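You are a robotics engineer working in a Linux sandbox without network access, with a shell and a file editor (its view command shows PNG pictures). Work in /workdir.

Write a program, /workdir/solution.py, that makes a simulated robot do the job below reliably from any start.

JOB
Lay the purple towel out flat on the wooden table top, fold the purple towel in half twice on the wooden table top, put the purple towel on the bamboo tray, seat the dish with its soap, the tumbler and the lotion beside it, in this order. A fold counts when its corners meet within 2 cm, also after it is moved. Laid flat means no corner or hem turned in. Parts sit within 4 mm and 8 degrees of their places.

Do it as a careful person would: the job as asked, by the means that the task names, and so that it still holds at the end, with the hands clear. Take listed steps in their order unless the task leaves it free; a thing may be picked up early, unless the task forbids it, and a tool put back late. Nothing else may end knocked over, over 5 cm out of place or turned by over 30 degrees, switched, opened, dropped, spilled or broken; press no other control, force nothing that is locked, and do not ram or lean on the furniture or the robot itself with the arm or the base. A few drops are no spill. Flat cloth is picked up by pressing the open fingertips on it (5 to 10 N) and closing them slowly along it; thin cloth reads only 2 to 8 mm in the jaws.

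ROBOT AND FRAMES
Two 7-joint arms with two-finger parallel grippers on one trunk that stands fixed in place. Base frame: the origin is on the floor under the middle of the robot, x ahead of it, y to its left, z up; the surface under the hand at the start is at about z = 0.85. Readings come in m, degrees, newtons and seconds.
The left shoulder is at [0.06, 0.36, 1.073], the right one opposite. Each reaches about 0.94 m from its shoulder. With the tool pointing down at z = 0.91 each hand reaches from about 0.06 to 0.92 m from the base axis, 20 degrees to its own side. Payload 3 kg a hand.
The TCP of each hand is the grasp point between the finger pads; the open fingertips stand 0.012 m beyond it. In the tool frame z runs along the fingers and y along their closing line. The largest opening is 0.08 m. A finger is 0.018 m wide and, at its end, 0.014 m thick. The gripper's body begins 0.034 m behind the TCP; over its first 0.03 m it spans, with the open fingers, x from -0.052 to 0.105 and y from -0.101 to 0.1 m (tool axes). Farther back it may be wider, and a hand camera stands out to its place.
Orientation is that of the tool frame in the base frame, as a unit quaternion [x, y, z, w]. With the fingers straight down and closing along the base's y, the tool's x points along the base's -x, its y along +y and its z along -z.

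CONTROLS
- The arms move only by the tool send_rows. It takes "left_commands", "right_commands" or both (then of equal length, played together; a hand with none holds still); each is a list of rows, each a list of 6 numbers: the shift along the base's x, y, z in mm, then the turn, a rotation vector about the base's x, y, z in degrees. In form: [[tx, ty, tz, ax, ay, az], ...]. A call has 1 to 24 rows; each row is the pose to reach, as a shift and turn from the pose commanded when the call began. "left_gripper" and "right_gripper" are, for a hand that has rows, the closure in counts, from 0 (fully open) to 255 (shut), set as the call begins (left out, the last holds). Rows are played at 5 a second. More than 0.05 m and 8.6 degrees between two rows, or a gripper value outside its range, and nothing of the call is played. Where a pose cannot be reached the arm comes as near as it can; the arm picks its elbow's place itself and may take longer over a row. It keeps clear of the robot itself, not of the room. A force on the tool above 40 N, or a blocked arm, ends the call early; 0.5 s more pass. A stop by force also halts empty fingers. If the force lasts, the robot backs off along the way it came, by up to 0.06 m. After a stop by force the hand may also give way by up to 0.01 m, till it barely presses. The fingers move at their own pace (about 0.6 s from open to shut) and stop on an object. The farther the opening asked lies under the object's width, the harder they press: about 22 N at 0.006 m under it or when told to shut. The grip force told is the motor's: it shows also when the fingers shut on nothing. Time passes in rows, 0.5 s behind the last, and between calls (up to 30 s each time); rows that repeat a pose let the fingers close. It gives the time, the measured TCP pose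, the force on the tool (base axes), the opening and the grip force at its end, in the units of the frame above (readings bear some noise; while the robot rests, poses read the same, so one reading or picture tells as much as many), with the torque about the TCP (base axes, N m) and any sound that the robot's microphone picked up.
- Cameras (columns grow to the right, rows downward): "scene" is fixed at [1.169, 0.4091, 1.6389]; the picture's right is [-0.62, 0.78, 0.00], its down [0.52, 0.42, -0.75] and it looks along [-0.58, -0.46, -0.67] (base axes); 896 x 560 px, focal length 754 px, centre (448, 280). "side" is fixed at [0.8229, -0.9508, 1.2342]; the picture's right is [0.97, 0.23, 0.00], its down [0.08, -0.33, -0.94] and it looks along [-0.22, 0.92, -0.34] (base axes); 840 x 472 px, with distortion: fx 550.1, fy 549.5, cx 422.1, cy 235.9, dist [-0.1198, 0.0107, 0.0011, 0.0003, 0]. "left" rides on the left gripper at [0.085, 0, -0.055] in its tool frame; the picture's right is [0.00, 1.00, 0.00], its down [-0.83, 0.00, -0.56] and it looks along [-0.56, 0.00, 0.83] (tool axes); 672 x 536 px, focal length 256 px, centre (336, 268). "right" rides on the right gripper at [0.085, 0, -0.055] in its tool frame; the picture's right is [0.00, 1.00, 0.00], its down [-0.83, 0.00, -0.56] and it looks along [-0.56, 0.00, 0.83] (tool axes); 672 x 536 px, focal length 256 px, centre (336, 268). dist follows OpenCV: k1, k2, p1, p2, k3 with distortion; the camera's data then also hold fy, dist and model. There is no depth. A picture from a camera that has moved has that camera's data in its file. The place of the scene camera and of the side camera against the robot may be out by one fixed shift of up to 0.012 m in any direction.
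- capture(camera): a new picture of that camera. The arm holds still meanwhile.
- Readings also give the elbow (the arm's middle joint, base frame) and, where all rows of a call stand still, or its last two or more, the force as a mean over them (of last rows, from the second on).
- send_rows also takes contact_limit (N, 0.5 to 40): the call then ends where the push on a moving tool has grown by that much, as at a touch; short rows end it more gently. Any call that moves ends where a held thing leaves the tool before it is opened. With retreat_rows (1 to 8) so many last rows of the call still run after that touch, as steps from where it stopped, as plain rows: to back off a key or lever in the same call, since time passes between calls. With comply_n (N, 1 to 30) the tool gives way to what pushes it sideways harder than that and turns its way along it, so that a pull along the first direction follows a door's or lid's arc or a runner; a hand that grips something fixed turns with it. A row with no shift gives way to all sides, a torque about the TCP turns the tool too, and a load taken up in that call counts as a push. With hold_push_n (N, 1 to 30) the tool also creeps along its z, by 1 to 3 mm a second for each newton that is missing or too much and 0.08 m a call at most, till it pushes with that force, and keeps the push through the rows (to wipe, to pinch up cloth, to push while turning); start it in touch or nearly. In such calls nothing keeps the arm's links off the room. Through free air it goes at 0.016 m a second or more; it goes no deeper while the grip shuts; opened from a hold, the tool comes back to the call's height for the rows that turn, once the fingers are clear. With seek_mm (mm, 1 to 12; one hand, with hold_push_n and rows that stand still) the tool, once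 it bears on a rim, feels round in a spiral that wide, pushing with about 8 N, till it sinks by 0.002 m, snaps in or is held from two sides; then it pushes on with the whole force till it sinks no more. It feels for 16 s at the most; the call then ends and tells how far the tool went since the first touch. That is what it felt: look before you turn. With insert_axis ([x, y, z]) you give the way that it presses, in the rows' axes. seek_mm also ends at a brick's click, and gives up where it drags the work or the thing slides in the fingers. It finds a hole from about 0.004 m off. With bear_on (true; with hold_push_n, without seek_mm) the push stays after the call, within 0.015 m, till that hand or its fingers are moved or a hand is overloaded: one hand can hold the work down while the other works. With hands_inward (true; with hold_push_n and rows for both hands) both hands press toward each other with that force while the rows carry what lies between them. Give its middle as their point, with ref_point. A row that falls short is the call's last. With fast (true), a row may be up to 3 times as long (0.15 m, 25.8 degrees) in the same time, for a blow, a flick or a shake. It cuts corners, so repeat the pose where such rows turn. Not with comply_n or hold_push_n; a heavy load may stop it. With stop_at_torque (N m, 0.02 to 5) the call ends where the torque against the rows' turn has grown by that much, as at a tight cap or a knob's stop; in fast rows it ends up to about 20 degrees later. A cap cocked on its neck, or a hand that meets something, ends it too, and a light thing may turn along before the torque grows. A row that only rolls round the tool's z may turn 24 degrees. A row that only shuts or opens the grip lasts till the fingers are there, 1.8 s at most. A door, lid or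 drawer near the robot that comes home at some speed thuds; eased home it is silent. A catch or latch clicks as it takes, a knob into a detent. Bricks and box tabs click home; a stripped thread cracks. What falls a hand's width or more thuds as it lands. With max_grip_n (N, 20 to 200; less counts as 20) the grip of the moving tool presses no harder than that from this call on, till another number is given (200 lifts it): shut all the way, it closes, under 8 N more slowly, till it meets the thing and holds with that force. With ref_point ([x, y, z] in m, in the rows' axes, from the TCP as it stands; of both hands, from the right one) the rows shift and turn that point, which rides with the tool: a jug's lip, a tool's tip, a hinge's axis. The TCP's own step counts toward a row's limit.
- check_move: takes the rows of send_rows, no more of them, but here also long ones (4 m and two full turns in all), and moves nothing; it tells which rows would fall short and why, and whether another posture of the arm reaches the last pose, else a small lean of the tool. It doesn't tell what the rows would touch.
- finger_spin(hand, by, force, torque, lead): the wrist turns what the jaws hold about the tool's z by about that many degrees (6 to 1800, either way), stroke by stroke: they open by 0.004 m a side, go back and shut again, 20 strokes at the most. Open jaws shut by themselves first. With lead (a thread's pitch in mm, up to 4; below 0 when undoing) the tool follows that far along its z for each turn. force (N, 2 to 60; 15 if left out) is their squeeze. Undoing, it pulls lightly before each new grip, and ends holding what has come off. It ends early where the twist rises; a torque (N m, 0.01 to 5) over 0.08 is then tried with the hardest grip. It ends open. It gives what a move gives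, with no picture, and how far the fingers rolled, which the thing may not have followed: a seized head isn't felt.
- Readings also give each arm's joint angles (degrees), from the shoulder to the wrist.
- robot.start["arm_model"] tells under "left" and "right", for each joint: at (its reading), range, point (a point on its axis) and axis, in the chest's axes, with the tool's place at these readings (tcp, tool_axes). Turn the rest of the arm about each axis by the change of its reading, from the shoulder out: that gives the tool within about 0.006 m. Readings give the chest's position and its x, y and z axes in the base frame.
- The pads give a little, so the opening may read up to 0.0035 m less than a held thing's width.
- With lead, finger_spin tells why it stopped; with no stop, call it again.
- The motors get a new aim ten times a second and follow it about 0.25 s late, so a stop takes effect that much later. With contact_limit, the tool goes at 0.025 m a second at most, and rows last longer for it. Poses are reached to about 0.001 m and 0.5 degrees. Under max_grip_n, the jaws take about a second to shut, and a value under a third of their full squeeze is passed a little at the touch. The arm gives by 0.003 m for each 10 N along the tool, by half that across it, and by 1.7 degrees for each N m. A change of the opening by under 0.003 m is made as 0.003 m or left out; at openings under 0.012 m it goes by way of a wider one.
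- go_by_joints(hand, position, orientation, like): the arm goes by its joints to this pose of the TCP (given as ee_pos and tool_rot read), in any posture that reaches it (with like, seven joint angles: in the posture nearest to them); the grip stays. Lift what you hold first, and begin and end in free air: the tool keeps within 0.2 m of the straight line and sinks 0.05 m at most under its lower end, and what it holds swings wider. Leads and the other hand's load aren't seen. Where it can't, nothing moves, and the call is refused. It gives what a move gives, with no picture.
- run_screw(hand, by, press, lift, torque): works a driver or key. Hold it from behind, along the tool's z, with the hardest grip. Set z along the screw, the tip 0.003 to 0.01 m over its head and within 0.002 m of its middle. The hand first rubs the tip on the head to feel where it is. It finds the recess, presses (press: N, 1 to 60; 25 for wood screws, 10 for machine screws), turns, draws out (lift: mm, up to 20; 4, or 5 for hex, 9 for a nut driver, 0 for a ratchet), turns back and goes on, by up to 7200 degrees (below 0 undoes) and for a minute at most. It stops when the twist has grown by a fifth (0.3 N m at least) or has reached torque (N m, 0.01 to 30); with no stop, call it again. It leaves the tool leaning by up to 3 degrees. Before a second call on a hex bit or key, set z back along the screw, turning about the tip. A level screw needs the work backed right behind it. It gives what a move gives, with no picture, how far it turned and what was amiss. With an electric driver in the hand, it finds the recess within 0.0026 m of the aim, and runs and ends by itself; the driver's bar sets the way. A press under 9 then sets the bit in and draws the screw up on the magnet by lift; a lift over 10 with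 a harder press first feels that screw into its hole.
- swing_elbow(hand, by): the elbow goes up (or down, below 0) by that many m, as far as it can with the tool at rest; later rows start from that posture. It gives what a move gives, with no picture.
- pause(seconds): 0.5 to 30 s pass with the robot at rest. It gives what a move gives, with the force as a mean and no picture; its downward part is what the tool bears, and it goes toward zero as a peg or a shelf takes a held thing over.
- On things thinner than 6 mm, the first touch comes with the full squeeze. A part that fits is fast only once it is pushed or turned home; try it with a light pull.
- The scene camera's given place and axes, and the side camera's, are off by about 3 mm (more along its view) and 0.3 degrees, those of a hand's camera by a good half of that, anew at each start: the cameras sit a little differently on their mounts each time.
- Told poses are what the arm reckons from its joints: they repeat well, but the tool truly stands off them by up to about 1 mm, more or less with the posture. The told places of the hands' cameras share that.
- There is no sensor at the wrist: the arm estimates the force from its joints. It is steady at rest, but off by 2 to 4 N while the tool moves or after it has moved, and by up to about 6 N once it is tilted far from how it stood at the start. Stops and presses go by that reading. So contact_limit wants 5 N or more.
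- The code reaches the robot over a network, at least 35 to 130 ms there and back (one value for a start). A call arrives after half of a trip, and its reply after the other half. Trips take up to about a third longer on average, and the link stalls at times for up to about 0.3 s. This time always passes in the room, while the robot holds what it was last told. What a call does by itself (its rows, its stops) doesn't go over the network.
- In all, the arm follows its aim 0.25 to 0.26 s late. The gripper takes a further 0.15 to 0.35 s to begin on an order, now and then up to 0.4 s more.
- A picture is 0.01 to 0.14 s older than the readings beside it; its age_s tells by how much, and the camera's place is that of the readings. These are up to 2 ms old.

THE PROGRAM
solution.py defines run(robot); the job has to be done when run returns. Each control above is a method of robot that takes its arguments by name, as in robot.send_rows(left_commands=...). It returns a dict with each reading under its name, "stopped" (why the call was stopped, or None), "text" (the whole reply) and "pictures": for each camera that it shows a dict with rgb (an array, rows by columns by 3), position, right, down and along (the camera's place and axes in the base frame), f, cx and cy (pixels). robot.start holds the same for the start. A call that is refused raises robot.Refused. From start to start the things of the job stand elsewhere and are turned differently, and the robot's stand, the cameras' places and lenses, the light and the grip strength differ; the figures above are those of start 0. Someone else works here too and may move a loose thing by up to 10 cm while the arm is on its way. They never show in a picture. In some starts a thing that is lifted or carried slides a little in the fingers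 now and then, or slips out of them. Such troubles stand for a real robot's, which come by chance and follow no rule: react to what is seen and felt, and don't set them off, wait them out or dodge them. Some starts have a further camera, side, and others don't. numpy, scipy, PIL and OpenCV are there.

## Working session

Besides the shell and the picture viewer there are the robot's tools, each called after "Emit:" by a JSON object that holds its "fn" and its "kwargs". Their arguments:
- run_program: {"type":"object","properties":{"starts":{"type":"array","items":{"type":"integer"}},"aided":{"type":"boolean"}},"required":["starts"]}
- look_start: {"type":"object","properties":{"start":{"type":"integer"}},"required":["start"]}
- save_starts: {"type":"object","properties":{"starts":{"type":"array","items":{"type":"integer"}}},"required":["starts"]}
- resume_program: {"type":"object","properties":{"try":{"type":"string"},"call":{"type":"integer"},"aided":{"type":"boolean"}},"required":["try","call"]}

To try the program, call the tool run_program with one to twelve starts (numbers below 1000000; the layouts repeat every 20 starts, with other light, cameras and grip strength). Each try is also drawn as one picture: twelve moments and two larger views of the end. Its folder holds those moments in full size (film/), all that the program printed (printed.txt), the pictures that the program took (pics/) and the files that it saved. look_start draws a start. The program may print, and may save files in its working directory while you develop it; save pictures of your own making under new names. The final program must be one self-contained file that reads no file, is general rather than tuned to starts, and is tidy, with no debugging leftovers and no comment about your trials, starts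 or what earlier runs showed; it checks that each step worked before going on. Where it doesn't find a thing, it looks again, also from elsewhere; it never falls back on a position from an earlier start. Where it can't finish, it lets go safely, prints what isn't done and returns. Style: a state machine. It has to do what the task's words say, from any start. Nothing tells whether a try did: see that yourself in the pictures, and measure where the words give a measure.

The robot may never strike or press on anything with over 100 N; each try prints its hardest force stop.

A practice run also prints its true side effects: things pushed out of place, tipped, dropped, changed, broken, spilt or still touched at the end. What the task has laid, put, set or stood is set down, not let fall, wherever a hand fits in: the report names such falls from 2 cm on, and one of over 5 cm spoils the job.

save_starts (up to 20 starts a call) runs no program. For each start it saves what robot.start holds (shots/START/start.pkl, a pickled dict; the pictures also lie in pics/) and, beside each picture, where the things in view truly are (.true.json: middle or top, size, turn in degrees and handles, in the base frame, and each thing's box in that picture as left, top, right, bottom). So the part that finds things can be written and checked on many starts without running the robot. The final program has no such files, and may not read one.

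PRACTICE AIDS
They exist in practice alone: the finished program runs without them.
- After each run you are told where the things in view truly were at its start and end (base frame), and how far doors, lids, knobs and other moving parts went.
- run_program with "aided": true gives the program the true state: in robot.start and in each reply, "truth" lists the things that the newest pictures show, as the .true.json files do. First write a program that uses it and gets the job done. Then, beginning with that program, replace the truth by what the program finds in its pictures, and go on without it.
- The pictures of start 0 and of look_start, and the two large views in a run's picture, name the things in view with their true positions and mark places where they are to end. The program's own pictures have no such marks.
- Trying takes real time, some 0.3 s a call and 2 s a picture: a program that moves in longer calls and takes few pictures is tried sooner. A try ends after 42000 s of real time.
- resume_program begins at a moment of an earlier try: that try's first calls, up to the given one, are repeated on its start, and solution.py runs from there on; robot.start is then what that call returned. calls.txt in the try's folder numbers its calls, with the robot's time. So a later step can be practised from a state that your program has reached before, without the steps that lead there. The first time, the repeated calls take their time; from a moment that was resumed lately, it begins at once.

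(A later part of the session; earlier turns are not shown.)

Emit:
{"fn": "run_program", "kwargs": {"starts": [11,31,51,71,91,111,131,151,171,191,211,231], "aided": true}}

```text
start 11: the program ran to its end; ended at 112 s after 88 calls; force stops 3, the hardest at 57 N; side effects: none; picture: runs/009_start11/film.png
truly, at the start (base frame, m): purple towel middle [0.547, 0.232, 0.862], its own corners [[0.593, 0.096, 0.853], [0.601, 0.095, 0.871], [0.553, 0.375, 0.878], [0.479, 0.365, 0.853]], 31% lying open; wooden table top top [0.785, -0.3, 0.85], turned -90.0 degrees; bamboo tray top [0.665, -0.317, 0.856], turned -90.0 degrees; ribbed soap dish middle [0.467, -0.257, 0.864], turned -3.0 degrees; guest soap middle [0.461, -0.36, 0.867], turned -58.0 degrees; teal tumbler middle [0.457, -0.442, 0.894], turned -93.0 degrees; guest lotion bottle middle [0.453, -0.508, 0.894], turned -93.0 degrees; guest goods tray middle [0.461, -0.368, 0.854], turned -93.0 degrees; bamboo guest tray middle [0.665, -0.37, 0.863], turned -90.0 degrees; foundation brush middle [0.81, 0.157, 0.857], turned 87.0 degrees; pink tablet middle [0.73, 0.314, 0.857], turned 90.0 degrees; worn brush head middle [0.898, 0.0, 1.043], turned -90.0 degrees; orange tablet middle [0.709, 0.335, 0.857], turned 90.0 degrees; tablet dish middle [0.73, 0.335, 0.857], turned 90.0 degrees; toothbrush button middle [0.885, 0.0, 0.95], slid to -0.0 (shut 0.0, open 0.003); powder brush middle [0.85, 0.157, 0.86], turned 94.0 degrees
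truly, at the end (base frame, m): purple towel middle [0.547, -0.071, 0.856], its own corners [[0.704, 0.005, 0.853], [0.696, 0.012, 0.863], [0.409, 0.025, 0.863], [0.418, 0.022, 0.853]], 51% lying open; wooden table top top [0.785, -0.3, 0.85], turned -90.0 degrees; bamboo tray top [0.665, -0.317, 0.856], turned -90.0 degrees; ribbed soap dish middle [0.467, -0.257, 0.864], turned -3.0 degrees; guest soap middle [0.461, -0.36, 0.867], turned -58.0 degrees; teal tumbler middle [0.457, -0.442, 0.894], turned -93.0 degrees; guest lotion bottle middle [0.453, -0.508, 0.894], turned -93.0 degrees; bamboo guest tray middle [0.665, -0.37, 0.863], turned -90.0 degrees; guest goods tray middle [0.461, -0.368, 0.854], turned -93.0 degrees; new brush head middle [0.862, -0.05, 0.892], turned 90.0 degrees; battery tester button middle [0.978, -0.204, 0.874], slid to -0.0 (shut 0.0, open 0.003); battery charger middle [0.995, -0.315, 0.869], turned -90.0 degrees; battery tester middle [0.97, -0.185, 0.867], turned -90.0 degrees; nail lamp start button middle [0.967, -0.551, 0.958], slid to -0.0 (shut 0.0, open 0.003); toothbrush button middle [0.885, 0.0, 0.95], slid to -0.0 (shut 0.0, open 0.003); worn brush head middle [0.898, 0.0, 1.043], turned -90.0 degrees
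truly, parts that move: toothbrush button slides from 0 (shut) to 3 (open) mm: -0 at the start, -0 to -0 on the way, -0 at the end; brush washer start button slides from 0 (shut) to 3 (open) mm: -0 at the start, -0 to -0 on the way, -0 at the end; battery tester button slides from 0 (shut) to 3 (open) mm: -0 at the start, -0 to -0 on the way, -0 at the end; nail lamp start button slides from 0 (shut) to 3 (open) mm: -0 at the start, -0 to -0 on the way, -0 at the end

start 31: the program ran to its end; ended at 105 s after 75 calls; force stops 0; side effects: none; picture: runs/009_start31/film.png
truly, at the start (base frame, m): purple towel middle [0.547, 0.232, 0.862], its own corners [[0.593, 0.096, 0.853], [0.601, 0.095, 0.871], [0.553, 0.375, 0.878], [0.479, 0.365, 0.853]], 31% lying open; wooden table top top [0.785, -0.3, 0.85], turned -90.0 degrees; bamboo tray top [0.665, -0.317, 0.856], turned -90.0 degrees; ribbed soap dish middle [0.467, -0.257, 0.864], turned -3.0 degrees; guest soap middle [0.461, -0.36, 0.867], turned -58.0 degrees; teal tumbler middle [0.457, -0.442, 0.894], turned -93.0 degrees; guest lotion bottle middle [0.453, -0.508, 0.894], turned -93.0 degrees; guest goods tray middle [0.461, -0.368, 0.854], turned -93.0 degrees; bamboo guest tray middle [0.665, -0.37, 0.863], turned -90.0 degrees; worn brush head middle [0.898, 0.0, 1.043], turned -90.0 degrees; pink tablet middle [0.73, 0.314, 0.857], turned 90.0 degrees; orange tablet middle [0.709, 0.335, 0.857], turned 90.0 degrees; foundation brush middle [0.81, 0.157, 0.857], turned 87.0 degrees; tablet dish middle [0.73, 0.335, 0.857], turned 90.0 degrees; yellow tablet middle [0.751, 0.335, 0.857], turned 90.0 degrees; white tablet middle [0.73, 0.356, 0.857], turned 90.0 degrees
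truly, at the end (base frame, m): purple towel middle [0.68, -0.306, 0.87], its own corners [[0.754, -0.233, 0.872], [0.742, -0.218, 0.881], [0.728, -0.214, 0.876], [0.742, -0.222, 0.865]], 28% lying open; wooden table top top [0.785, -0.3, 0.85], turned -90.0 degrees; bamboo tray top [0.665, -0.317, 0.856], turned -90.0 degrees; ribbed soap dish middle [0.467, -0.257, 0.864], turned -3.0 degrees; guest soap middle [0.461, -0.36, 0.867], turned -58.0 degrees; teal tumbler middle [0.457, -0.442, 0.894], turned -93.0 degrees; guest lotion bottle middle [0.453, -0.508, 0.894], turned -93.0 degrees; bamboo guest tray middle [0.665, -0.37, 0.863], turned -90.0 degrees; guest goods tray middle [0.461, -0.368, 0.854], turned -93.0 degrees; new brush head middle [0.862, -0.05, 0.892], turned 90.0 degrees; toothbrush button middle [0.885, 0.0, 0.95], slid to -0.0 (shut 0.0, open 0.003); worn brush head middle [0.898, 0.0, 1.043], turned -90.0 degrees; electric toothbrush middle [0.9, 0.0, 0.925], turned -90.0 degrees; foundation brush middle [0.81, 0.157, 0.857], turned 87.0 degrees; powder brush middle [0.85, 0.157, 0.86], turned 94.0 degrees; battery tester button middle [0.978, -0.204, 0.874], slid to -0.0 (shut 0.0, open 0.003)
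truly, parts that move: battery tester button slides from 0 (shut) to 3 (open) mm: -0 at the start, -0 to -0 on the way, -0 at the end; brush washer start button slides from 0 (shut) to 3 (open) mm: -0 at the start, -0 to -0 on the way, -0 at the end; toothbrush button slides from 0 (shut) to 3 (open) mm: -0 at the start, -0 to -0 on the way, -0 at the end

start 51: the program ran to its end; ended at 107 s after 75 calls; force stops 0; side effects: none; picture: runs/009_start51/film.png
truly, at the start (base frame, m): purple towel middle [0.547, 0.232, 0.862], its own corners [[0.593, 0.097, 0.853], [0.6, 0.096, 0.871], [0.553, 0.375, 0.878], [0.479, 0.365, 0.853]], 31% lying open; wooden table top top [0.785, -0.3, 0.85], turned -90.0 degrees; bamboo tray top [0.665, -0.316, 0.856], turned -90.0 degrees; ribbed soap dish middle [0.467, -0.256, 0.864], turned -3.0 degrees; guest soap middle [0.462, -0.36, 0.867], turned -58.0 degrees; teal tumbler middle [0.457, -0.442, 0.894], turned -93.0 degrees; guest lotion bottle middle [0.453, -0.508, 0.894], turned -93.0 degrees; guest goods tray middle [0.461, -0.368, 0.854], turned -93.0 degrees; bamboo guest tray middle [0.665, -0.37, 0.863], turned -90.0 degrees; worn brush head middle [0.898, 0.0, 1.043], turned -90.0 degrees; foundation brush middle [0.81, 0.157, 0.857], turned 87.0 degrees; toothbrush button middle [0.885, 0.0, 0.95], slid to -0.0 (shut 0.0, open 0.003); pink tablet middle [0.73, 0.314, 0.857], turned 90.0 degrees; powder brush middle [0.85, 0.157, 0.86], turned 94.0 degrees; orange tablet middle [0.709, 0.335, 0.857], turned 90.0 degrees; tablet dish middle [0.73, 0.335, 0.857], turned 90.0 degrees
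truly, at the end (base frame, m): purple towel middle [0.699, -0.311, 0.873], its own corners [[0.781, -0.238, 0.864], [0.772, -0.23, 0.878], [0.752, -0.234, 0.859], [0.777, -0.248, 0.859]], 27% lying open; wooden table top top [0.785, -0.3, 0.85], turned -90.0 degrees; bamboo tray top [0.665, -0.316, 0.856], turned -90.0 degrees; ribbed soap dish middle [0.467, -0.256, 0.864], turned -3.0 degrees; guest soap middle [0.462, -0.36, 0.867], turned -58.0 degrees; teal tumbler middle [0.457, -0.442, 0.894], turned -93.0 degrees; guest lotion bottle middle [0.453, -0.508, 0.894], turned -93.0 degrees; bamboo guest tray middle [0.665, -0.37, 0.863], turned -90.0 degrees; guest goods tray middle [0.461, -0.368, 0.854], turned -93.0 degrees; new brush head middle [0.862, -0.05, 0.892], turned 90.0 degrees; toothbrush button middle [0.885, 0.0, 0.95], slid to -0.0 (shut 0.0, open 0.003); worn brush head middle [0.898, 0.0, 1.043], turned -90.0 degrees; electric toothbrush middle [0.9, 0.0, 0.925], turned -90.0 degrees; foundation brush middle [0.81, 0.157, 0.857], turned 87.0 degrees; powder brush middle [0.85, 0.157, 0.86], turned 94.0 degrees; battery tester button middle [0.978, -0.204, 0.874], slid to -0.0 (shut 0.0, open 0.003)
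truly, parts that move: toothbrush button slides from 0 (shut) to 3 (open) mm: -0 at the start, -0 to -0 on the way, -0 at the end; battery tester button slides from 0 (shut) to 3 (open) mm: -0 at the start, -0 to -0 on the way, -0 at the end

start 71: the program ran to its end; ended at 99 s after 75 calls; force stops 0; side effects: none; picture: runs/009_start71/film.png
truly, at the start (base frame, m): purple towel middle [0.547, 0.232, 0.862], its own corners [[0.593, 0.097, 0.853], [0.6, 0.096, 0.871], [0.553, 0.375, 0.878], [0.479, 0.365, 0.853]], 31% lying open; wooden table top top [0.785, -0.3, 0.85], turned -90.0 degrees; bamboo tray top [0.665, -0.316, 0.856], turned -90.0 degrees; ribbed soap dish middle [0.467, -0.256, 0.864], turned -3.0 degrees; guest soap middle [0.462, -0.36, 0.867], turned -58.0 degrees; teal tumbler middle [0.457, -0.442, 0.894], turned -93.0 degrees; guest lotion bottle middle [0.453, -0.508, 0.894], turned -93.0 degrees; guest goods tray middle [0.461, -0.368, 0.854], turned -93.0 degrees; bamboo guest tray middle [0.665, -0.37, 0.863], turned -90.0 degrees
truly, at the end (base frame, m): purple towel middle [0.659, -0.294, 0.872], its own corners [[0.576, -0.219, 0.872], [0.568, -0.235, 0.881], [0.576, -0.227, 0.859], [0.582, -0.22, 0.864]], 24% lying open; wooden table top top [0.785, -0.3, 0.85], turned -90.0 degrees; bamboo tray top [0.665, -0.316, 0.856], turned -90.0 degrees; ribbed soap dish middle [0.467, -0.256, 0.864], turned -3.0 degrees; guest soap middle [0.462, -0.36, 0.867], turned -58.0 degrees; teal tumbler middle [0.457, -0.442, 0.894], turned -93.0 degrees; guest lotion bottle middle [0.453, -0.508, 0.894], turned -93.0 degrees; bamboo guest tray middle [0.665, -0.37, 0.863], turned -90.0 degrees; guest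 goods tray middle [0.461, -0.368, 0.854], turned -93.0 degrees; new brush head middle [0.862, -0.05, 0.892], turned 90.0 degrees; worn brush head middle [0.898, 0.0, 1.043], turned -90.0 degrees; electric toothbrush middle [0.9, 0.0, 0.925], turned -90.0 degrees; foundation brush middle [0.81, 0.157, 0.857], turned 87.0 degrees; powder brush middle [0.85, 0.157, 0.86], turned 94.0 degrees; battery tester button middle [0.978, -0.204, 0.874], slid to -0.0 (shut 0.0, open 0.003); battery charger middle [0.995, -0.315, 0.869], turned -90.0 degrees
truly, parts that move: toothbrush button slides from 0 (shut) to 3 (open) mm: -0 at the start, -0 to -0 on the way, -0 at the end; battery tester button slides from 0 (shut) to 3 (open) mm: -0 at the start, -0 to -0 on the way, -0 at the end

start 91: the program ran to its end; ended at 121 s after 88 calls; force stops 3, the hardest at 47 N; side effects: none; picture: runs/009_start91/film.png
truly, at the start (base frame, m): purple towel middle [0.547, 0.232, 0.862], its own corners [[0.593, 0.096, 0.853], [0.601, 0.095, 0.871], [0.553, 0.375, 0.878], [0.479, 0.365, 0.853]], 31% lying open; wooden table top top [0.785, -0.3, 0.85], turned -90.0 degrees; bamboo tray top [0.665, -0.317, 0.856], turned -90.0 degrees; ribbed soap dish middle [0.467, -0.257, 0.864], turned -3.0 degrees; guest soap middle [0.461, -0.36, 0.867], turned -58.0 degrees; teal tumbler middle [0.457, -0.442, 0.894], turned -93.0 degrees; guest lotion bottle middle [0.453, -0.508, 0.894], turned -93.0 degrees; guest goods tray middle [0.461, -0.368, 0.854], turned -93.0 degrees; bamboo guest tray middle [0.665, -0.37, 0.863], turned -90.0 degrees; orange tablet middle [0.709, 0.335, 0.857], turned 90.0 degrees; pink tablet middle [0.73, 0.314, 0.857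], turned 90.0 degrees; worn brush head middle [0.898, 0.0, 1.043], turned -90.0 degrees; foundation brush middle [0.81, 0.157, 0.857], turned 87.0 degrees; tablet dish middle [0.73, 0.335, 0.857], turned 90.0 degrees; white tablet middle [0.73, 0.356, 0.857], turned 90.0 degrees; yellow tablet middle [0.751, 0.335, 0.857], turned 90.0 degrees
truly, at the end (base frame, m): purple towel middle [0.545, -0.074, 0.856], its own corners [[0.707, 0.003, 0.853], [0.693, 0.006, 0.864], [0.403, 0.017, 0.863], [0.42, 0.026, 0.854]], 51% lying open; wooden table top top [0.785, -0.3, 0.85], turned -90.0 degrees; bamboo tray top [0.665, -0.317, 0.856], turned -90.0 degrees; ribbed soap dish middle [0.467, -0.257, 0.864], turned -3.0 degrees; guest soap middle [0.461, -0.36, 0.867], turned -58.0 degrees; teal tumbler middle [0.457, -0.442, 0.894], turned -93.0 degrees; guest lotion bottle middle [0.453, -0.508, 0.894], turned -93.0 degrees; bamboo guest tray middle [0.665, -0.37, 0.863], turned -90.0 degrees; guest goods tray middle [0.461, -0.368, 0.854], turned -93.0 degrees; new brush head middle [0.862, -0.05, 0.892], turned 90.0 degrees; battery tester button middle [0.978, -0.204, 0.874], slid to -0.0 (shut 0.0, open 0.003); battery charger middle [0.995, -0.315, 0.869], turned -90.0 degrees; battery tester middle [0.97, -0.185, 0.867], turned -90.0 degrees; nail lamp start button middle [0.967, -0.551, 0.958], slid to -0.0 (shut 0.0, open 0.003); toothbrush button middle [0.885, 0.0, 0.95], slid to -0.0 (shut 0.0, open 0.003); worn brush head middle [0.898, 0.0, 1.043], turned -90.0 degrees
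truly, parts that move: toothbrush button slides from 0 (shut) to 3 (open) mm: -0 at the start, -0 to -0 on the way, -0 at the end; battery tester button slides from 0 (shut) to 3 (open) mm: -0 at the start, -0 to -0 on the way, -0 at the end; nail lamp start button slides from 0 (shut) to 3 (open) mm: -0 at the start, -0 to -0 on the way, -0 at the end

start 111: the program ran to its end; ended at 107 s after 75 calls; force stops 0; side effects: none; picture: runs/009_start111/film.png
truly, at the start (base frame, m): purple towel middle [0.547, 0.232, 0.862], its own corners [[0.593, 0.097, 0.853], [0.6, 0.096, 0.871], [0.553, 0.375, 0.878], [0.479, 0.365, 0.853]], 31% lying open; wooden table top top [0.785, -0.3, 0.85], turned -90.0 degrees; bamboo tray top [0.665, -0.316, 0.856], turned -90.0 degrees; ribbed soap dish middle [0.467, -0.256, 0.864], turned -3.0 degrees; guest soap middle [0.462, -0.36, 0.867], turned -58.0 degrees; teal tumbler middle [0.457, -0.442, 0.894], turned -93.0 degrees; guest lotion bottle middle [0.453, -0.508, 0.894], turned -93.0 degrees; guest goods tray middle [0.461, -0.368, 0.854], turned -93.0 degrees; bamboo guest tray middle [0.665, -0.37, 0.863], turned -90.0 degrees; worn brush head middle [0.898, 0.0, 1.043], turned -90.0 degrees; toothbrush button middle [0.885, 0.0, 0.95], slid to -0.0 (shut 0.0, open 0.003); foundation brush middle [0.81, 0.157, 0.857], turned 87.0 degrees; new brush head middle [0.862, -0.05, 0.892], turned 90.0 degrees; electric toothbrush middle [0.9, 0.0, 0.925], turned -90.0 degrees; powder brush middle [0.85, 0.157, 0.86], turned 94.0 degrees; pink tablet middle [0.73, 0.314, 0.857], turned 90.0 degrees
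truly, at the end (base frame, m): purple towel middle [0.668, -0.295, 0.87], its own corners [[0.753, -0.23, 0.864], [0.746, -0.216, 0.877], [0.678, -0.171, 0.882], [0.734, -0.213, 0.87]], 32% lying open; wooden table top top [0.785, -0.3, 0.85], turned -90.0 degrees; bamboo tray top [0.665, -0.316, 0.856], turned -90.0 degrees; ribbed soap dish middle [0.467, -0.256, 0.864], turned -3.0 degrees; guest soap middle [0.462, -0.36, 0.867], turned -58.0 degrees; teal tumbler middle [0.457, -0.442, 0.894], turned -93.0 degrees; guest lotion bottle middle [0.453, -0.508, 0.894], turned -93.0 degrees; bamboo guest tray middle [0.665, -0.37, 0.863], turned -90.0 degrees; guest goods tray middle [0.461, -0.368, 0.854], turned -93.0 degrees; new brush head middle [0.862, -0.05, 0.892], turned 90.0 degrees; toothbrush button middle [0.885, 0.0, 0.95], slid to -0.0 (shut 0.0, open 0.003); worn brush head middle [0.898, 0.0, 1.043], turned -90.0 degrees; electric toothbrush middle [0.9, 0.0, 0.925], turned -90.0 degrees; foundation brush middle [0.81, 0.157, 0.857], turned 87.0 degrees; powder brush middle [0.85, 0.157, 0.86], turned 94.0 degrees; battery tester button middle [0.978, -0.204, 0.874], slid to -0.0 (shut 0.0, open 0.003)
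truly, parts that move: toothbrush button slides from 0 (shut) to 3 (open) mm: -0 at the start, -0 to -0 on the way, -0 at the end; battery tester button slides from 0 (shut) to 3 (open) mm: -0 at the start, -0 to -0 on the way, -0 at the end; brush washer start button slides from 0 (shut) to 3 (open) mm: -0 at the start, -0 to -0 on the way, -0 at the end

start 131: the program ran to its end; ended at 125 s after 84 calls; force stops 0; side effects: none; picture: runs/009_start131/film.png
truly, at the start (base frame, m): purple towel middle [0.547, 0.232, 0.862], its own corners [[0.593, 0.096, 0.853], [0.601, 0.095, 0.871], [0.553, 0.375, 0.878], [0.479, 0.365, 0.853]], 31% lying open; wooden table top top [0.785, -0.3, 0.85], turned -90.0 degrees; bamboo tray top [0.665, -0.317, 0.856], turned -90.0 degrees; ribbed soap dish middle [0.467, -0.257, 0.864], turned -3.0 degrees; guest soap middle [0.461, -0.36, 0.867], turned -58.0 degrees; teal tumbler middle [0.457, -0.442, 0.894], turned -93.0 degrees; guest lotion bottle middle [0.453, -0.508, 0.894], turned -93.0 degrees; bamboo guest tray middle [0.665, -0.37, 0.863], turned -90.0 degrees; guest goods tray middle [0.461, -0.368, 0.854], turned -93.0 degrees; worn brush head middle [0.898, 0.0, 1.043], turned -90.0 degrees; foundation brush middle [0.81, 0.157, 0.857], turned 87.0 degrees; pink tablet middle [0.73, 0.314, 0.857], turned 90.0 degrees; orange tablet middle [0.709, 0.335, 0.857], turned 90.0 degrees; toothbrush button middle [0.885, 0.0, 0.95], slid to -0.0 (shut 0.0, open 0.003); tablet dish middle [0.73, 0.335, 0.857], turned 90.0 degrees; yellow tablet middle [0.751, 0.335, 0.857], turned 90.0 degrees
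truly, at the end (base frame, m): purple towel middle [0.707, -0.319, 0.875], its own corners [[0.754, -0.227, 0.859], [0.766, -0.223, 0.871], [0.73, -0.234, 0.859], [0.714, -0.251, 0.864]], 23% lying open; wooden table top top [0.785, -0.3, 0.85], turned -90.0 degrees; bamboo tray top [0.665, -0.316, 0.856], turned -90.0 degrees; ribbed soap dish middle [0.467, -0.257, 0.864], turned -3.0 degrees; guest soap middle [0.461, -0.36, 0.867], turned -58.0 degrees; teal tumbler middle [0.457, -0.442, 0.894], turned -93.0 degrees; guest lotion bottle middle [0.453, -0.508, 0.894], turned -93.0 degrees; bamboo guest tray middle [0.665, -0.37, 0.863], turned -90.0 degrees; guest goods tray middle [0.461, -0.368, 0.854], turned -93.0 degrees; new brush head middle [0.862, -0.05, 0.892], turned 90.0 degrees; toothbrush button middle [0.885, 0.0, 0.95], slid to -0.0 (shut 0.0, open 0.003); electric toothbrush middle [0.9, 0.0, 0.925], turned -90.0 degrees; foundation brush middle [0.81, 0.157, 0.857], turned 87.0 degrees; powder brush middle [0.85, 0.157, 0.86], turned 94.0 degrees; battery tester button middle [0.978, -0.204, 0.874], slid to -0.0 (shut 0.0, open 0.003); battery charger middle [0.995, -0.315, 0.869], turned -90.0 degrees
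truly, parts that move: toothbrush button slides from 0 (shut) to 3 (open) mm: -0 at the start, -0 to -0 on the way, -0 at the end; brush washer start button slides from 0 (shut) to 3 (open) mm: -0 at the start, -0 to -0 on the way, -0 at the end; battery tester button slides from 0 (shut) to 3 (open) mm: -0 at the start, -0 to -0 on the way, -0 at the end

start 151: the program ran to its end; ended at 113 s after 87 calls; force stops 2, the hardest at 64 N; side effects: none; picture: runs/009_start151/film.png
truly, at the start (base frame, m): purple towel middle [0.547, 0.232, 0.862], its own corners [[0.593, 0.097, 0.853], [0.6, 0.096, 0.871], [0.553, 0.375, 0.878], [0.479, 0.365, 0.853]], 31% lying open; wooden table top top [0.785, -0.3, 0.85], turned -90.0 degrees; bamboo tray top [0.665, -0.316, 0.856], turned -90.0 degrees; ribbed soap dish middle [0.467, -0.256, 0.864], turned -3.0 degrees; guest soap middle [0.462, -0.36, 0.867], turned -58.0 degrees; teal tumbler middle [0.457, -0.442, 0.894], turned -93.0 degrees; guest lotion bottle middle [0.453, -0.508, 0.894], turned -93.0 degrees; guest goods tray middle [0.461, -0.368, 0.854], turned -93.0 degrees; bamboo guest tray middle [0.665, -0.37, 0.863], turned -90.0 degrees
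truly, at the end (base frame, m): purple towel middle [0.546, -0.072, 0.857], its own corners [[0.705, 0.006, 0.853], [0.696, 0.009, 0.864], [0.408, 0.022, 0.866], [0.417, 0.023, 0.853]], 52% lying open; wooden table top top [0.785, -0.3, 0.85], turned -90.0 degrees; bamboo tray top [0.665, -0.316, 0.856], turned -90.0 degrees; ribbed soap dish middle [0.467, -0.256, 0.864], turned -3.0 degrees; guest soap middle [0.462, -0.36, 0.867], turned -58.0 degrees; teal tumbler middle [0.457, -0.442, 0.894], turned -93.0 degrees; guest lotion bottle middle [0.453, -0.508, 0.894], turned -93.0 degrees; bamboo guest tray middle [0.665, -0.37, 0.863], turned -90.0 degrees; guest goods tray middle [0.461, -0.368, 0.854], turned -93.0 degrees; new brush head middle [0.862, -0.05, 0.892], turned 90.0 degrees; worn brush head middle [0.898, 0.0, 1.043], turned -90.0 degrees; electric toothbrush middle [0.9, 0.0, 0.925], turned -90.0 degrees; foundation brush middle [0.81, 0.157, 0.857], turned 87.0 degrees; powder brush middle [0.85, 0.157, 0.86], turned 94.0 degrees; battery tester button middle [0.978, -0.204, 0.874], slid to -0.0 (shut 0.0, open 0.003); battery charger middle [0.995, -0.315, 0.869], turned -90.0 degrees
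truly, parts that move: toothbrush button slides from 0 (shut) to 3 (open) mm: -0 at the start, -0 to -0 on the way, -0 at the end; brush washer start button slides from 0 (shut) to 3 (open) mm: -0 at the start, -0 to -0 on the way, -0 at the end; battery tester button slides from 0 (shut) to 3 (open) mm: -0 at the start, -0 to -0 on the way, -0 at the end

start 171: the program ran to its end; ended at 122 s after 85 calls; force stops 0; side effects: none; picture: runs/009_start171/film.png
truly, at the start (base frame, m): purple towel middle [0.547, 0.232, 0.862], its own corners [[0.593, 0.097, 0.853], [0.6, 0.096, 0.871], [0.553, 0.375, 0.878], [0.479, 0.365, 0.853]], 31% lying open; wooden table top top [0.785, -0.3, 0.85], turned -90.0 degrees; bamboo tray top [0.665, -0.316, 0.856], turned -90.0 degrees; ribbed soap dish middle [0.467, -0.256, 0.864], turned -3.0 degrees; guest soap middle [0.462, -0.36, 0.867], turned -58.0 degrees; teal tumbler middle [0.457, -0.442, 0.894], turned -93.0 degrees; guest lotion bottle middle [0.453, -0.508, 0.894], turned -93.0 degrees; guest goods tray middle [0.461, -0.368, 0.854], turned -93.0 degrees; bamboo guest tray middle [0.665, -0.37, 0.863], turned -90.0 degrees
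truly, at the end (base frame, m): purple towel middle [0.675, -0.312, 0.868], its own corners [[0.764, -0.239, 0.864], [0.751, -0.227, 0.873], [0.708, -0.211, 0.88], [0.749, -0.235, 0.859]], 30% lying open; wooden table top top [0.785, -0.3, 0.85], turned -90.0 degrees; bamboo tray top [0.665, -0.316, 0.856], turned -90.0 degrees; ribbed soap dish middle [0.467, -0.256, 0.864], turned -3.0 degrees; guest soap middle [0.462, -0.36, 0.867], turned -58.0 degrees; teal tumbler middle [0.457, -0.442, 0.894], turned -93.0 degrees; guest lotion bottle middle [0.453, -0.508, 0.894], turned -93.0 degrees; bamboo guest tray middle [0.665, -0.37, 0.863], turned -90.0 degrees; new brush head middle [0.862, -0.05, 0.892], turned 90.0 degrees; guest goods tray middle [0.461, -0.368, 0.854], turned -93.0 degrees; toothbrush button middle [0.885, 0.0, 0.95], slid to -0.0 (shut 0.0, open 0.003); worn brush head middle [0.898, 0.0, 1.043], turned -90.0 degrees; electric toothbrush middle [0.9, 0.0, 0.925], turned -90.0 degrees; foundation brush middle [0.81, 0.157, 0.857], turned 87.0 degrees; powder brush middle [0.85, 0.157, 0.86], turned 94.0 degrees; battery tester button middle [0.978, -0.204, 0.874], slid to -0.0 (shut 0.0, open 0.003)
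truly, parts that move: toothbrush button slides from 0 (shut) to 3 (open) mm: -0 at the start, -0 to -0 on the way, -0 at the end; battery tester button slides from 0 (shut) to 3 (open) mm: -0 at the start, -0 to -0 on the way, -0 at the end

start 191: the program ran to its end; ended at 100 s after 75 calls; force stops 0; side effects: none; picture: runs/009_start191/film.png
truly, at the start (base frame, m): purple towel middle [0.547, 0.232, 0.862], its own corners [[0.593, 0.097, 0.853], [0.6, 0.096, 0.871], [0.553, 0.375, 0.878], [0.479, 0.365, 0.853]], 31% lying open; wooden table top top [0.785, -0.3, 0.85], turned -90.0 degrees; bamboo tray top [0.665, -0.316, 0.856], turned -90.0 degrees; ribbed soap dish middle [0.467, -0.256, 0.864], turned -3.0 degrees; guest soap middle [0.462, -0.36, 0.867], turned -58.0 degrees; teal tumbler middle [0.457, -0.442, 0.894], turned -93.0 degrees; guest lotion bottle middle [0.453, -0.508, 0.894], turned -93.0 degrees; guest goods tray middle [0.461, -0.368, 0.854], turned -93.0 degrees; bamboo guest tray middle [0.665, -0.37, 0.863], turned -90.0 degrees; worn brush head middle [0.898, 0.0, 1.043], turned -90.0 degrees; foundation brush middle [0.81, 0.157, 0.857], turned 87.0 degrees; pink tablet middle [0.73, 0.314, 0.857], turned 90.0 degrees; orange tablet middle [0.709, 0.335, 0.857], turned 90.0 degrees; toothbrush button middle [0.885, 0.0, 0.95], slid to -0.0 (shut 0.0, open 0.003); tablet dish middle [0.73, 0.335, 0.857], turned 90.0 degrees; yellow tablet middle [0.751, 0.335, 0.857], turned 90.0 degrees
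truly, at the end (base frame, m): purple towel middle [0.672, -0.292, 0.874], its own corners [[0.754, -0.227, 0.869], [0.729, -0.217, 0.88], [0.722, -0.213, 0.876], [0.736, -0.214, 0.866]], 24% lying open; wooden table top top [0.785, -0.3, 0.85], turned -90.0 degrees; bamboo tray top [0.665, -0.316, 0.856], turned -90.0 degrees; ribbed soap dish middle [0.467, -0.256, 0.864], turned -3.0 degrees; guest soap middle [0.462, -0.36, 0.867], turned -58.0 degrees; teal tumbler middle [0.457, -0.442, 0.894], turned -93.0 degrees; guest lotion bottle middle [0.453, -0.508, 0.894], turned -93.0 degrees; bamboo guest tray middle [0.665, -0.37, 0.863], turned -90.0 degrees; guest goods tray middle [0.461, -0.368, 0.854], turned -93.0 degrees; new brush head middle [0.862, -0.05, 0.892], turned 90.0 degrees; toothbrush button middle [0.885, 0.0, 0.95], slid to -0.0 (shut 0.0, open 0.003); worn brush head middle [0.898, 0.0, 1.043], turned -90.0 degrees; electric toothbrush middle [0.9, 0.0, 0.925], turned -90.0 degrees; foundation brush middle [0.81, 0.157, 0.857], turned 87.0 degrees; powder brush middle [0.85, 0.157, 0.86], turned 94.0 degrees; battery tester button middle [0.978, -0.204, 0.874], slid to -0.0 (shut 0.0, open 0.003)
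truly, parts that move: toothbrush button slides from 0 (shut) to 3 (open) mm: -0 at the start, -0 to -0 on the way, -0 at the end; battery tester button slides from 0 (shut) to 3 (open) mm: -0 at the start, -0 to -0 on the way, -0 at the end

start 211: the program ran to its end; ended at 113 s after 84 calls; force stops 0; side effects: none; picture: runs/009_start211/film.png
truly, at the start (base frame, m): purple towel middle [0.547, 0.232, 0.862], its own corners [[0.593, 0.097, 0.853], [0.6, 0.096, 0.871], [0.553, 0.375, 0.878], [0.479, 0.365, 0.853]], 31% lying open; wooden table top top [0.785, -0.3, 0.85], turned -90.0 degrees; bamboo tray top [0.665, -0.316, 0.856], turned -90.0 degrees; ribbed soap dish middle [0.467, -0.256, 0.864], turned -3.0 degrees; guest soap middle [0.462, -0.36, 0.867], turned -58.0 degrees; teal tumbler middle [0.457, -0.442, 0.894], turned -93.0 degrees; guest lotion bottle middle [0.453, -0.508, 0.894], turned -93.0 degrees; guest goods tray middle [0.461, -0.368, 0.854], turned -93.0 degrees; bamboo guest tray middle [0.665, -0.37, 0.863], turned -90.0 degrees; pink tablet middle [0.73, 0.314, 0.857], turned 90.0 degrees; orange tablet middle [0.709, 0.335, 0.857], turned 90.0 degrees; foundation brush middle [0.81, 0.157, 0.857], turned 87.0 degrees; worn brush head middle [0.898, 0.0, 1.043], turned -90.0 degrees; tablet dish middle [0.73, 0.335, 0.857], turned 90.0 degrees; yellow tablet middle [0.751, 0.335, 0.857], turned 90.0 degrees; white tablet middle [0.73, 0.356, 0.857], turned 90.0 degrees
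truly, at the end (base frame, m): purple towel middle [0.693, -0.312, 0.873], its own corners [[0.76, -0.219, 0.874], [0.747, -0.216, 0.879], [0.704, -0.217, 0.859], [0.771, -0.229, 0.86]], 25% lying open; wooden table top top [0.785, -0.3, 0.85], turned -90.0 degrees; bamboo tray top [0.665, -0.316, 0.856], turned -90.0 degrees; ribbed soap dish middle [0.467, -0.256, 0.864], turned -3.0 degrees; guest soap middle [0.462, -0.36, 0.867], turned -58.0 degrees; teal tumbler middle [0.457, -0.442, 0.894], turned -93.0 degrees; guest lotion bottle middle [0.453, -0.508, 0.894], turned -93.0 degrees; bamboo guest tray middle [0.665, -0.37, 0.863], turned -90.0 degrees; guest goods tray middle [0.461, -0.368, 0.854], turned -93.0 degrees; new brush head middle [0.862, -0.05, 0.892], turned 90.0 degrees; toothbrush button middle [0.885, 0.0, 0.95], slid to -0.0 (shut 0.0, open 0.003); worn brush head middle [0.898, 0.0, 1.043], turned -90.0 degrees; electric toothbrush middle [0.9, 0.0, 0.925], turned -90.0 degrees; foundation brush middle [0.81, 0.157, 0.857], turned 87.0 degrees; powder brush middle [0.85, 0.157, 0.86], turned 94.0 degrees; battery tester button middle [0.978, -0.204, 0.874], slid to -0.0 (shut 0.0, open 0.003)
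truly, parts that move: toothbrush button slides from 0 (shut) to 3 (open) mm: -0 at the start, -0 to -0 on the way, -0 at the end; battery tester button slides from 0 (shut) to 3 (open) mm: -0 at the start, -0 to -0 on the way, -0 at the end

start 231: the program ran to its end; ended at 109 s after 75 calls; force stops 0; side effects: none; picture: runs/009_start231/film.png
truly, at the start (base frame, m): purple towel middle [0.547, 0.232, 0.862], its own corners [[0.593, 0.096, 0.853], [0.601, 0.095, 0.871], [0.553, 0.375, 0.878], [0.479, 0.365, 0.853]], 31% lying open; wooden table top top [0.785, -0.3, 0.85], turned -90.0 degrees; bamboo tray top [0.665, -0.317, 0.856], turned -90.0 degrees; ribbed soap dish middle [0.467, -0.257, 0.864], turned -3.0 degrees; guest soap middle [0.461, -0.36, 0.867], turned -58.0 degrees; teal tumbler middle [0.457, -0.442, 0.894], turned -93.0 degrees; guest lotion bottle middle [0.453, -0.508, 0.894], turned -93.0 degrees; guest goods tray middle [0.461, -0.368, 0.854], turned -93.0 degrees; bamboo guest tray middle [0.665, -0.37, 0.863], turned -90.0 degrees; worn brush head middle [0.898, 0.0, 1.043], turned -90.0 degrees; foundation brush middle [0.81, 0.157, 0.857], turned 87.0 degrees; toothbrush button middle [0.885, 0.0, 0.95], slid to -0.0 (shut 0.0, open 0.003); pink tablet middle [0.73, 0.314, 0.857], turned 90.0 degrees; orange tablet middle [0.709, 0.335, 0.857], turned 90.0 degrees; powder brush middle [0.85, 0.157, 0.86], turned 94.0 degrees; tablet dish middle [0.73, 0.335, 0.857], turned 90.0 degrees
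truly, at the end (base frame, m): purple towel middle [0.658, -0.29, 0.87], its own corners [[0.585, -0.217, 0.871], [0.575, -0.232, 0.879], [0.56, -0.244, 0.859], [0.571, -0.219, 0.859]], 26% lying open; wooden table top top [0.785, -0.3, 0.85], turned -90.0 degrees; bamboo tray top [0.665, -0.317, 0.856], turned -90.0 degrees; ribbed soap dish middle [0.467, -0.257, 0.864], turned -3.0 degrees; guest soap middle [0.461, -0.36, 0.867], turned -58.0 degrees; teal tumbler middle [0.457, -0.442, 0.894], turned -93.0 degrees; guest lotion bottle middle [0.453, -0.508, 0.894], turned -93.0 degrees; bamboo guest tray middle [0.665, -0.37, 0.863], turned -90.0 degrees; guest goods tray middle [0.461, -0.368, 0.854], turned -93.0 degrees; new brush head middle [0.862, -0.05, 0.892], turned 90.0 degrees; toothbrush button middle [0.885, 0.0, 0.95], slid to -0.0 (shut 0.0, open 0.003); worn brush head middle [0.898, 0.0, 1.043], turned -90.0 degrees; electric toothbrush middle [0.9, 0.0, 0.925], turned -90.0 degrees; foundation brush middle [0.81, 0.157, 0.857], turned 87.0 degrees; powder brush middle [0.85, 0.157, 0.86], turned 94.0 degrees; battery tester button middle [0.978, -0.204, 0.874], slid to -0.0 (shut 0.0, open 0.003)
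truly, parts that move: toothbrush button slides from 0 (shut) to 3 (open) mm: -0 at the start, -0 to -0 on the way, -0 at the end; brush washer start button slides from 0 (shut) to 3 (open) mm: -0 at the start, -0 to -0 on the way, -0 at the end; battery tester button slides from 0 (shut) to 3 (open) mm: -0 at the start, -0 to -0 on the way, -0 at the end
```

```bash
cd /workdir; for d in 11 31 51 71 91 111 131 151 171 191 211 231; do echo == $d; grep -E "PINCH F|PINCH T|PINCHED|HANG2|DOWN3|ERR|STOP|unpin|!!" runs/009_start$d/log.txt | sed -E 's/, /,/g; s/ t[0-9]+ .*\| .* \|/ ->/; s/ g[0-9]+ z[0-9.]+//g; s/\{.*//; s/\[0,0,0\],//; s/PINCH F1.*//' | cut -c1-110 | paste -sd' ' | sed 's/PINCH /\n/g' | cut -c1-420; done
```

```text
== 11
 ERR1 [-2,-9,-10] [-7,-8,-10]    !! ['left hand out of reach,approached as far as the arm can: row 3 (row 3: the arm would meet the other ar ERRT [-3,-9,-10] [-7,-8,-10] angle -3.0 [2,6,-12]    !! ['left hand out of reach,approached as far as the arm can: row 3 (row 3: joint 7 at its end (1 is at the    !! ['left hand out of reach,approached as far as the arm can: row 1 (row 1: joint 7 at its end (1 is at the 
F2 (0.05,0.018,4,0.005) -> l o0.0 r o0.0   unpinched [[0,0,0],[0,0,0],[0,0,0]]    !! ['left hand out of reach,approached as far as the arm can: row 1 (row 1: joint 7 at its end (1 is at the    !! ['left hand out of reach,approached as far as the arm can: row 1 (row 1: joint 7 at its end (1 is at the 
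F2 (0.060000000000000005,0.018,4,0.005) -> l o0.0 r o0.0   unpinched [[0,0,0],[0,0,0],[0,0,0]]    !! ['left hand out of reach,approached as far as the arm can: row 3 (row 3: joint 7 at its end (1 is at the    !! ['left hand out of reach,approached as far as the arm can: row 1 (row 1: joint 7 at its end (1 is at the HANG2 l o60.0 r o59.6 [[8,-7,-10],[-287,13,0],[-278,10,-10]]    !! ['left hand out of reach,approached 
T (0,0.07,0.045) -> r o0.0   PINCHED [[8,-7,-10],[-287,13,0],[-278,10,-10]]    !! ['left hand out of reach,approached as far as the arm can: row 1 (row 1: joint 2,7 at its end (1 is at t    STOP stopped in row 3 (right hand): the force on the tool passed its limit    DOWN3 r o0.0 [[8,-7,-10],[-287,13,0],[-278,10,-10]] ERR3 [[8,-7,-10],[-287,13,0],[-278,10,-10]] 295 [-118,246,6] 0.869
== 31
 ERR1 [-10,-6,-8] [-6,-5,-10] ERRT [-10,-7,-9] [-6,-5,-10] angle -3.4 [2,5,-12] 
F2 (0.06,0.018,4,0.005) -> l o11.2 r o11.2 HANG2 l o10.8 r o9.9 [[-7,-10,-19],[-47,10,-20],[-33,-1,-17]] ERR2 [[15,-11,-9],[-9,12,-22],[4,-4,-18]] 33 [-62,-91,1] 0.891 
T (1,0.07,0.045) -> r o17.8   PINCHED [[14,-10,-10],[-10,13,-23],[3,-2,-19]]   DOWN3 r o16.9 [[12,-14,-10],[-13,10,-6],[0,-3,-18]] ERR3 [[12,-15,-9],[-14,4,-5],[0,-4,-16]] 32 [15,11,20] 0.891
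== 51
 ERR1 [-6,-8,-8] [-4,-7,-10] ERRT [-8,-7,-8] [-5,-6,-10] angle -3.7 [2,4,-11] 
F2 (0.05,0.025,4,0.005) -> l o10.0 r o10.0 HANG2 l o10.0 r o8.8 [[-5,-3,-17],[-44,14,-16],[-25,3,-16]] ERR2 [[7,-3,-13],[-23,13,-17],[-7,1,-17]] 34 [-72,-83,5] 0.887 
T (2,0.07,0.045) -> r o17.2   PINCHED [[9,-3,-11],[-18,18,-18],[-4,4,-18]]   DOWN3 r o16.4 [[10,-8,-12],[-18,1,-24],[3,-17,-23]] ERR3 [[9,-8,-14],[-20,-4,-19],[5,-18,-19]] 29 [34,6,23] 0.896
== 71
 ERR1 [-2,-6,-11] [-3,-5,-9] ERRT [-3,-6,-12] [-3,-5,-10] angle -3.2 [3,5,-11] 
F2 (0.06,0.025,4,0.005) -> l o8.4 r o8.0 HANG2 l o8.4 r o7.6 [[-4,-4,-20],[-48,8,-20],[-30,-1,-23]] ERR2 [[14,-9,-11],[-10,6,-22],[7,-10,-21]] 28 [-75,-80,4] 0.891 
T (3,0.07,0.045) -> r o14.8   PINCHED [[15,-8,-9],[-6,11,-22],[8,-7,-21]]   DOWN3 r o13.7 [[7,16,-11],[5,7,-24],[11,14,-19]] ERR3 [[8,16,-9],[8,8,-22],[14,15,-17]] 20 [-6,23,22] 0.903
== 91
 ERR1 [11,-14,-8] [-1,-13,-11]    !! ['left hand out of reach,approached as far as the arm can: row 3 (row 3: the arm would meet the other ar ERRT [10,-16,-9] [-2,-14,-11] angle -3.4 [1,3,-11]    !! ['left hand out of reach,approached as far as the arm can: row 3 (row 3: joint 7 at its end (1 is at the    !! ['left hand out of reach,approached as far as the arm can: row 1 (row 1: joint 7 at its end (1 is at the 
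F2 (0.05,0.018,10,0.005) -> l o0.0 r o0.0   unpinched [[0,0,0],[0,0,0],[0,0,0]]    !! ['left hand out of reach,approached as far as the arm can: row 1 (row 1: joint 7 at its end (1 is at the    !! ['left hand out of reach,approached as far as the arm can: row 1 (row 1: joint 7 at its end (1 is at the 
F2 (0.060000000000000005,0.018,10,0.005) -> l o0.0 r o0.0   unpinched [[0,0,0],[0,0,0],[0,0,0]]    !! ['left hand out of reach,approached as far as the arm can: row 3 (row 3: joint 7 at its end (1 is at the    !! ['left hand out of reach,approached as far as the arm can: row 1 (row 1: joint 7 at its end (1 is at the HANG2 l o60.4 r o59.7 [[14,-3,-11],[-290,11,-1],[-273,20,-10]]    !! ['left hand out of reach,approach
T (0,0.06,0.038) -> r o0.0   PINCHED [[14,-3,-11],[-290,11,-1],[-273,20,-10]]    !! ['left hand out of reach,approached as far as the arm can: row 1 (row 1: joint 2,7 at its end (1 is at t    STOP stopped in row 3 (left hand): the force on the tool passed its limit a   DOWN3 r o0.0 [[14,-3,-11],[-290,11,-1],[-273,20,-10]] ERR3 [[14,-3,-11],[-290,11,-1],[-273,20,-10]] 304 [-120,242,6] 0.87
== 111
 ERR1 [-3,-6,-9] [-5,-6,-10] ERRT [-4,-5,-10] [-5,-6,-11] angle -2.9 [3,5,-11] 
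F2 (0.06,0.018,10,0.005) -> l o11.0 r o8.3 HANG2 l o10.6 r o8.1 [[-6,-11,-21],[-45,5,-21],[-33,-2,-21]] ERR2 [[15,-14,-13],[-23,5,-25],[-17,-5,-26]] 42 [-68,-80,1] 0.894 
T (1,0.06,0.038) -> r o10.6   PINCHED [[16,-13,-12],[-21,5,-26],[-16,-5,-27]]   DOWN3 r o10.6 [[7,-14,-12],[-68,45,4],[-12,3,-7]] ERR3 [[7,-14,-13],[-68,45,5],[-12,3,-7]] 95 [3,22,20] 0.895
== 131
 ERR1 [0,-10,-12] [-3,-10,-11] ERRT [0,-11,-12] [-3,-10,-11] angle -3.7 [2,4,-12] 
F2 (0.05,0.025,10,0.009) -> l o6.2 r o8.0   unpinched [[1,0,0],[-2,-1,-1],[-3,-3,0],[-4,-2,0]] 
F2 (0.060000000000000005,0.025,10,0.009) -> l o9.0 r o9.7 HANG2 l o8.7 r o9.0 [[-12,1,-22],[-53,-1,-28],[-35,-10,-32]] ERR2 [[15,0,-20],[-18,-3,-20],[-1,-11,-20]] 33 [-62,-90,5] 0.887 
T (2,0.06,0.038) -> r o10.8   PINCHED [[15,0,-20],[-16,-2,-20],[0,-11,-20]]   DOWN3 r o10.6 [[-2,-2,-19],[-38,-10,-19],[-53,-28,-14]] ERR3 [[-12,-4,-12],[-36,-11,-12],[-52,-28,-7]] 59 [42,-3,25] 0.904
== 151
 ERR1 [2,-9,-12] [-2,-8,-11]    !! ['left hand out of reach,approached as far as the arm can: row 3 (row 3: the arm would meet the other ar ERRT [1,-9,-13] [-3,-9,-11] angle -3.0 [2,5,-12]    !! ['left hand out of reach,approached as far as the arm can: row 3 (row 3: joint 7 at its end (1 is at the    !! ['left hand out of reach,approached as far as the arm can: row 1 (row 1: joint 7 at its end (1 is at the 
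F2 (0.06,0.025,10,0.009) -> l o0.0 r o0.0   unpinched [[0,0,0],[0,0,0],[0,0,0]]    !! ['left hand out of reach,approached as far as the arm can: row 1 (row 1: joint 7 at its end (1 is at the    !! ['left hand out of reach,approached as far as the arm can: row 1 (row 1: joint 7 at its end (1 is at the 
F2 (0.06999999999999999,0.025,10,0.009) -> l o0.0 r o0.0   unpinched [[0,0,0],[0,0,0],[0,0,0]]    !! ['left hand out of reach,approached as far as the arm can: row 2 (row 2: joint 7 at its end (1 is at the    !! ['left hand out of reach,approached as far as the arm can: row 1 (row 1: joint 7 at its end (1 is at the HANG2 l o69.6 r o69.6 [[9,-3,-11],[-288,13,2],[-279,14,-11]]    !! ['left hand out of reach,approached 
T (3,0.06,0.038) -> r o0.0   PINCHED [[9,-3,-11],[-288,13,2],[-279,14,-11]]    !! ['right hand out of reach,approached as far as the arm can: row 6 (row 6: the arm would meet the other a   DOWN3 r o0.0 [[9,-3,-11],[-288,13,2],[-279,14,-11]] ERR3 [[9,-3,-11],[-288,13,2],[-279,14,-11]] 297 [-119,244,7] 0.868
== 171
 ERR1 [-4,-9,-9] [-5,-7,-10] ERRT [-5,-8,-10] [-6,-7,-10] angle -2.3 [3,5,-12] 
F2 (0.05,0.018,10,0.009) -> l o4.2 r o8.8   unpinched [[3,-6,0],[3,-6,-1],[-6,-9,-1],[-9,-10,0]] 
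F2 (0.060000000000000005,0.018,10,0.009) -> l o9.9 r o8.3 HANG2 l o9.2 r o8.3 [[-8,-6,-20],[-57,5,-15],[-42,-3,-21]] ERR2 [[12,-6,-10],[-31,6,-15],[0,-6,-15]] 44 [-65,-88,4] 0.89 
T (0,0.06,0.022) -> r o11.1   PINCHED [[12,-6,-11],[-31,7,-16],[0,-6,-16]]   DOWN3 r o10.4 [[13,-11,-9],[-43,17,7],[-2,-8,-14]] ERR3 [[13,-12,-9],[-43,16,7],[-2,-8,-14]] 62 [10,5,18] 0.889
== 191
 ERR1 [-4,-7,-10] [-4,-6,-10] ERRT [-5,-6,-11] [-5,-6,-10] angle -3.2 [3,7,-13] 
F2 (0.06,0.018,10,0.009) -> l o8.8 r o8.4 HANG2 l o8.6 r o8.2 [[-4,-6,-27],[-44,6,-33],[-28,-6,-35]] ERR2 [[20,-8,-9],[12,-3,-21],[22,-17,-16]] 27 [-66,-86,4] 0.895 
T (1,0.06,0.022) -> r o9.4   PINCHED [[21,-8,-10],[12,-1,-23],[22,-15,-18]]   DOWN3 r o8.9 [[23,-15,-14],[-7,8,-5],[8,-1,-14]] ERR3 [[25,-10,-11],[-7,4,-4],[7,3,-14]] 34 [7,25,24] 0.907
== 211
 ERR1 [-3,-7,-11] [-6,-7,-10] ERRT [-3,-8,-12] [-6,-7,-10] angle -2.7 [3,6,-12] 
F2 (0.05,0.025,10,0.009) -> l o4.0 r o8.4   unpinched [[-1,1,0],[-1,1,0],[1,0,0],[0,0,0]] 
F2 (0.060000000000000005,0.025,10,0.009) -> l o8.6 r o8.2 HANG2 l o8.0 r o8.0 [[-10,-3,-20],[-47,11,-22],[-27,-4,-25]] ERR2 [[14,-11,-21],[-24,9,-21],[-18,-14,-21]] 42 [-60,-85,5] 0.887 
T (2,0.06,0.022) -> r o8.0   PINCHED [[19,-9,-15],[-21,12,-22],[-13,-12,-22]]   DOWN3 r o7.8 [[12,-1,-5],[-45,6,-23],[23,-8,-19]] ERR3 [[13,-3,-5],[-43,-1,-20],[24,-13,-19]] 68 [28,5,23] 0.897
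== 231
 ERR1 [-7,-7,-9] [-9,-6,-10] ERRT [-7,-6,-9] [-10,-5,-11] angle -2.7 [3,5,-11] 
F2 (0.06,0.025,10,0.009) -> l o10.1 r o8.6 HANG2 l o8.6 r o8.3 [[-5,-7,-19],[-42,21,-19],[-24,9,-20]] ERR2 [[13,-11,-10],[-12,18,-22],[5,2,-22]] 38 [-66,-85,1] 0.885 
T (3,0.06,0.022) -> r o9.7   PINCHED [[14,-8,-11],[-10,21,-23],[6,5,-23]]   DOWN3 r o8.6 [[9,15,-11],[-18,-11,-22],[-6,13,-22]] ERR3 [[10,15,-8],[-15,-12,-20],[-4,13,-20]] 36 [-7,27,20] 0.89
```

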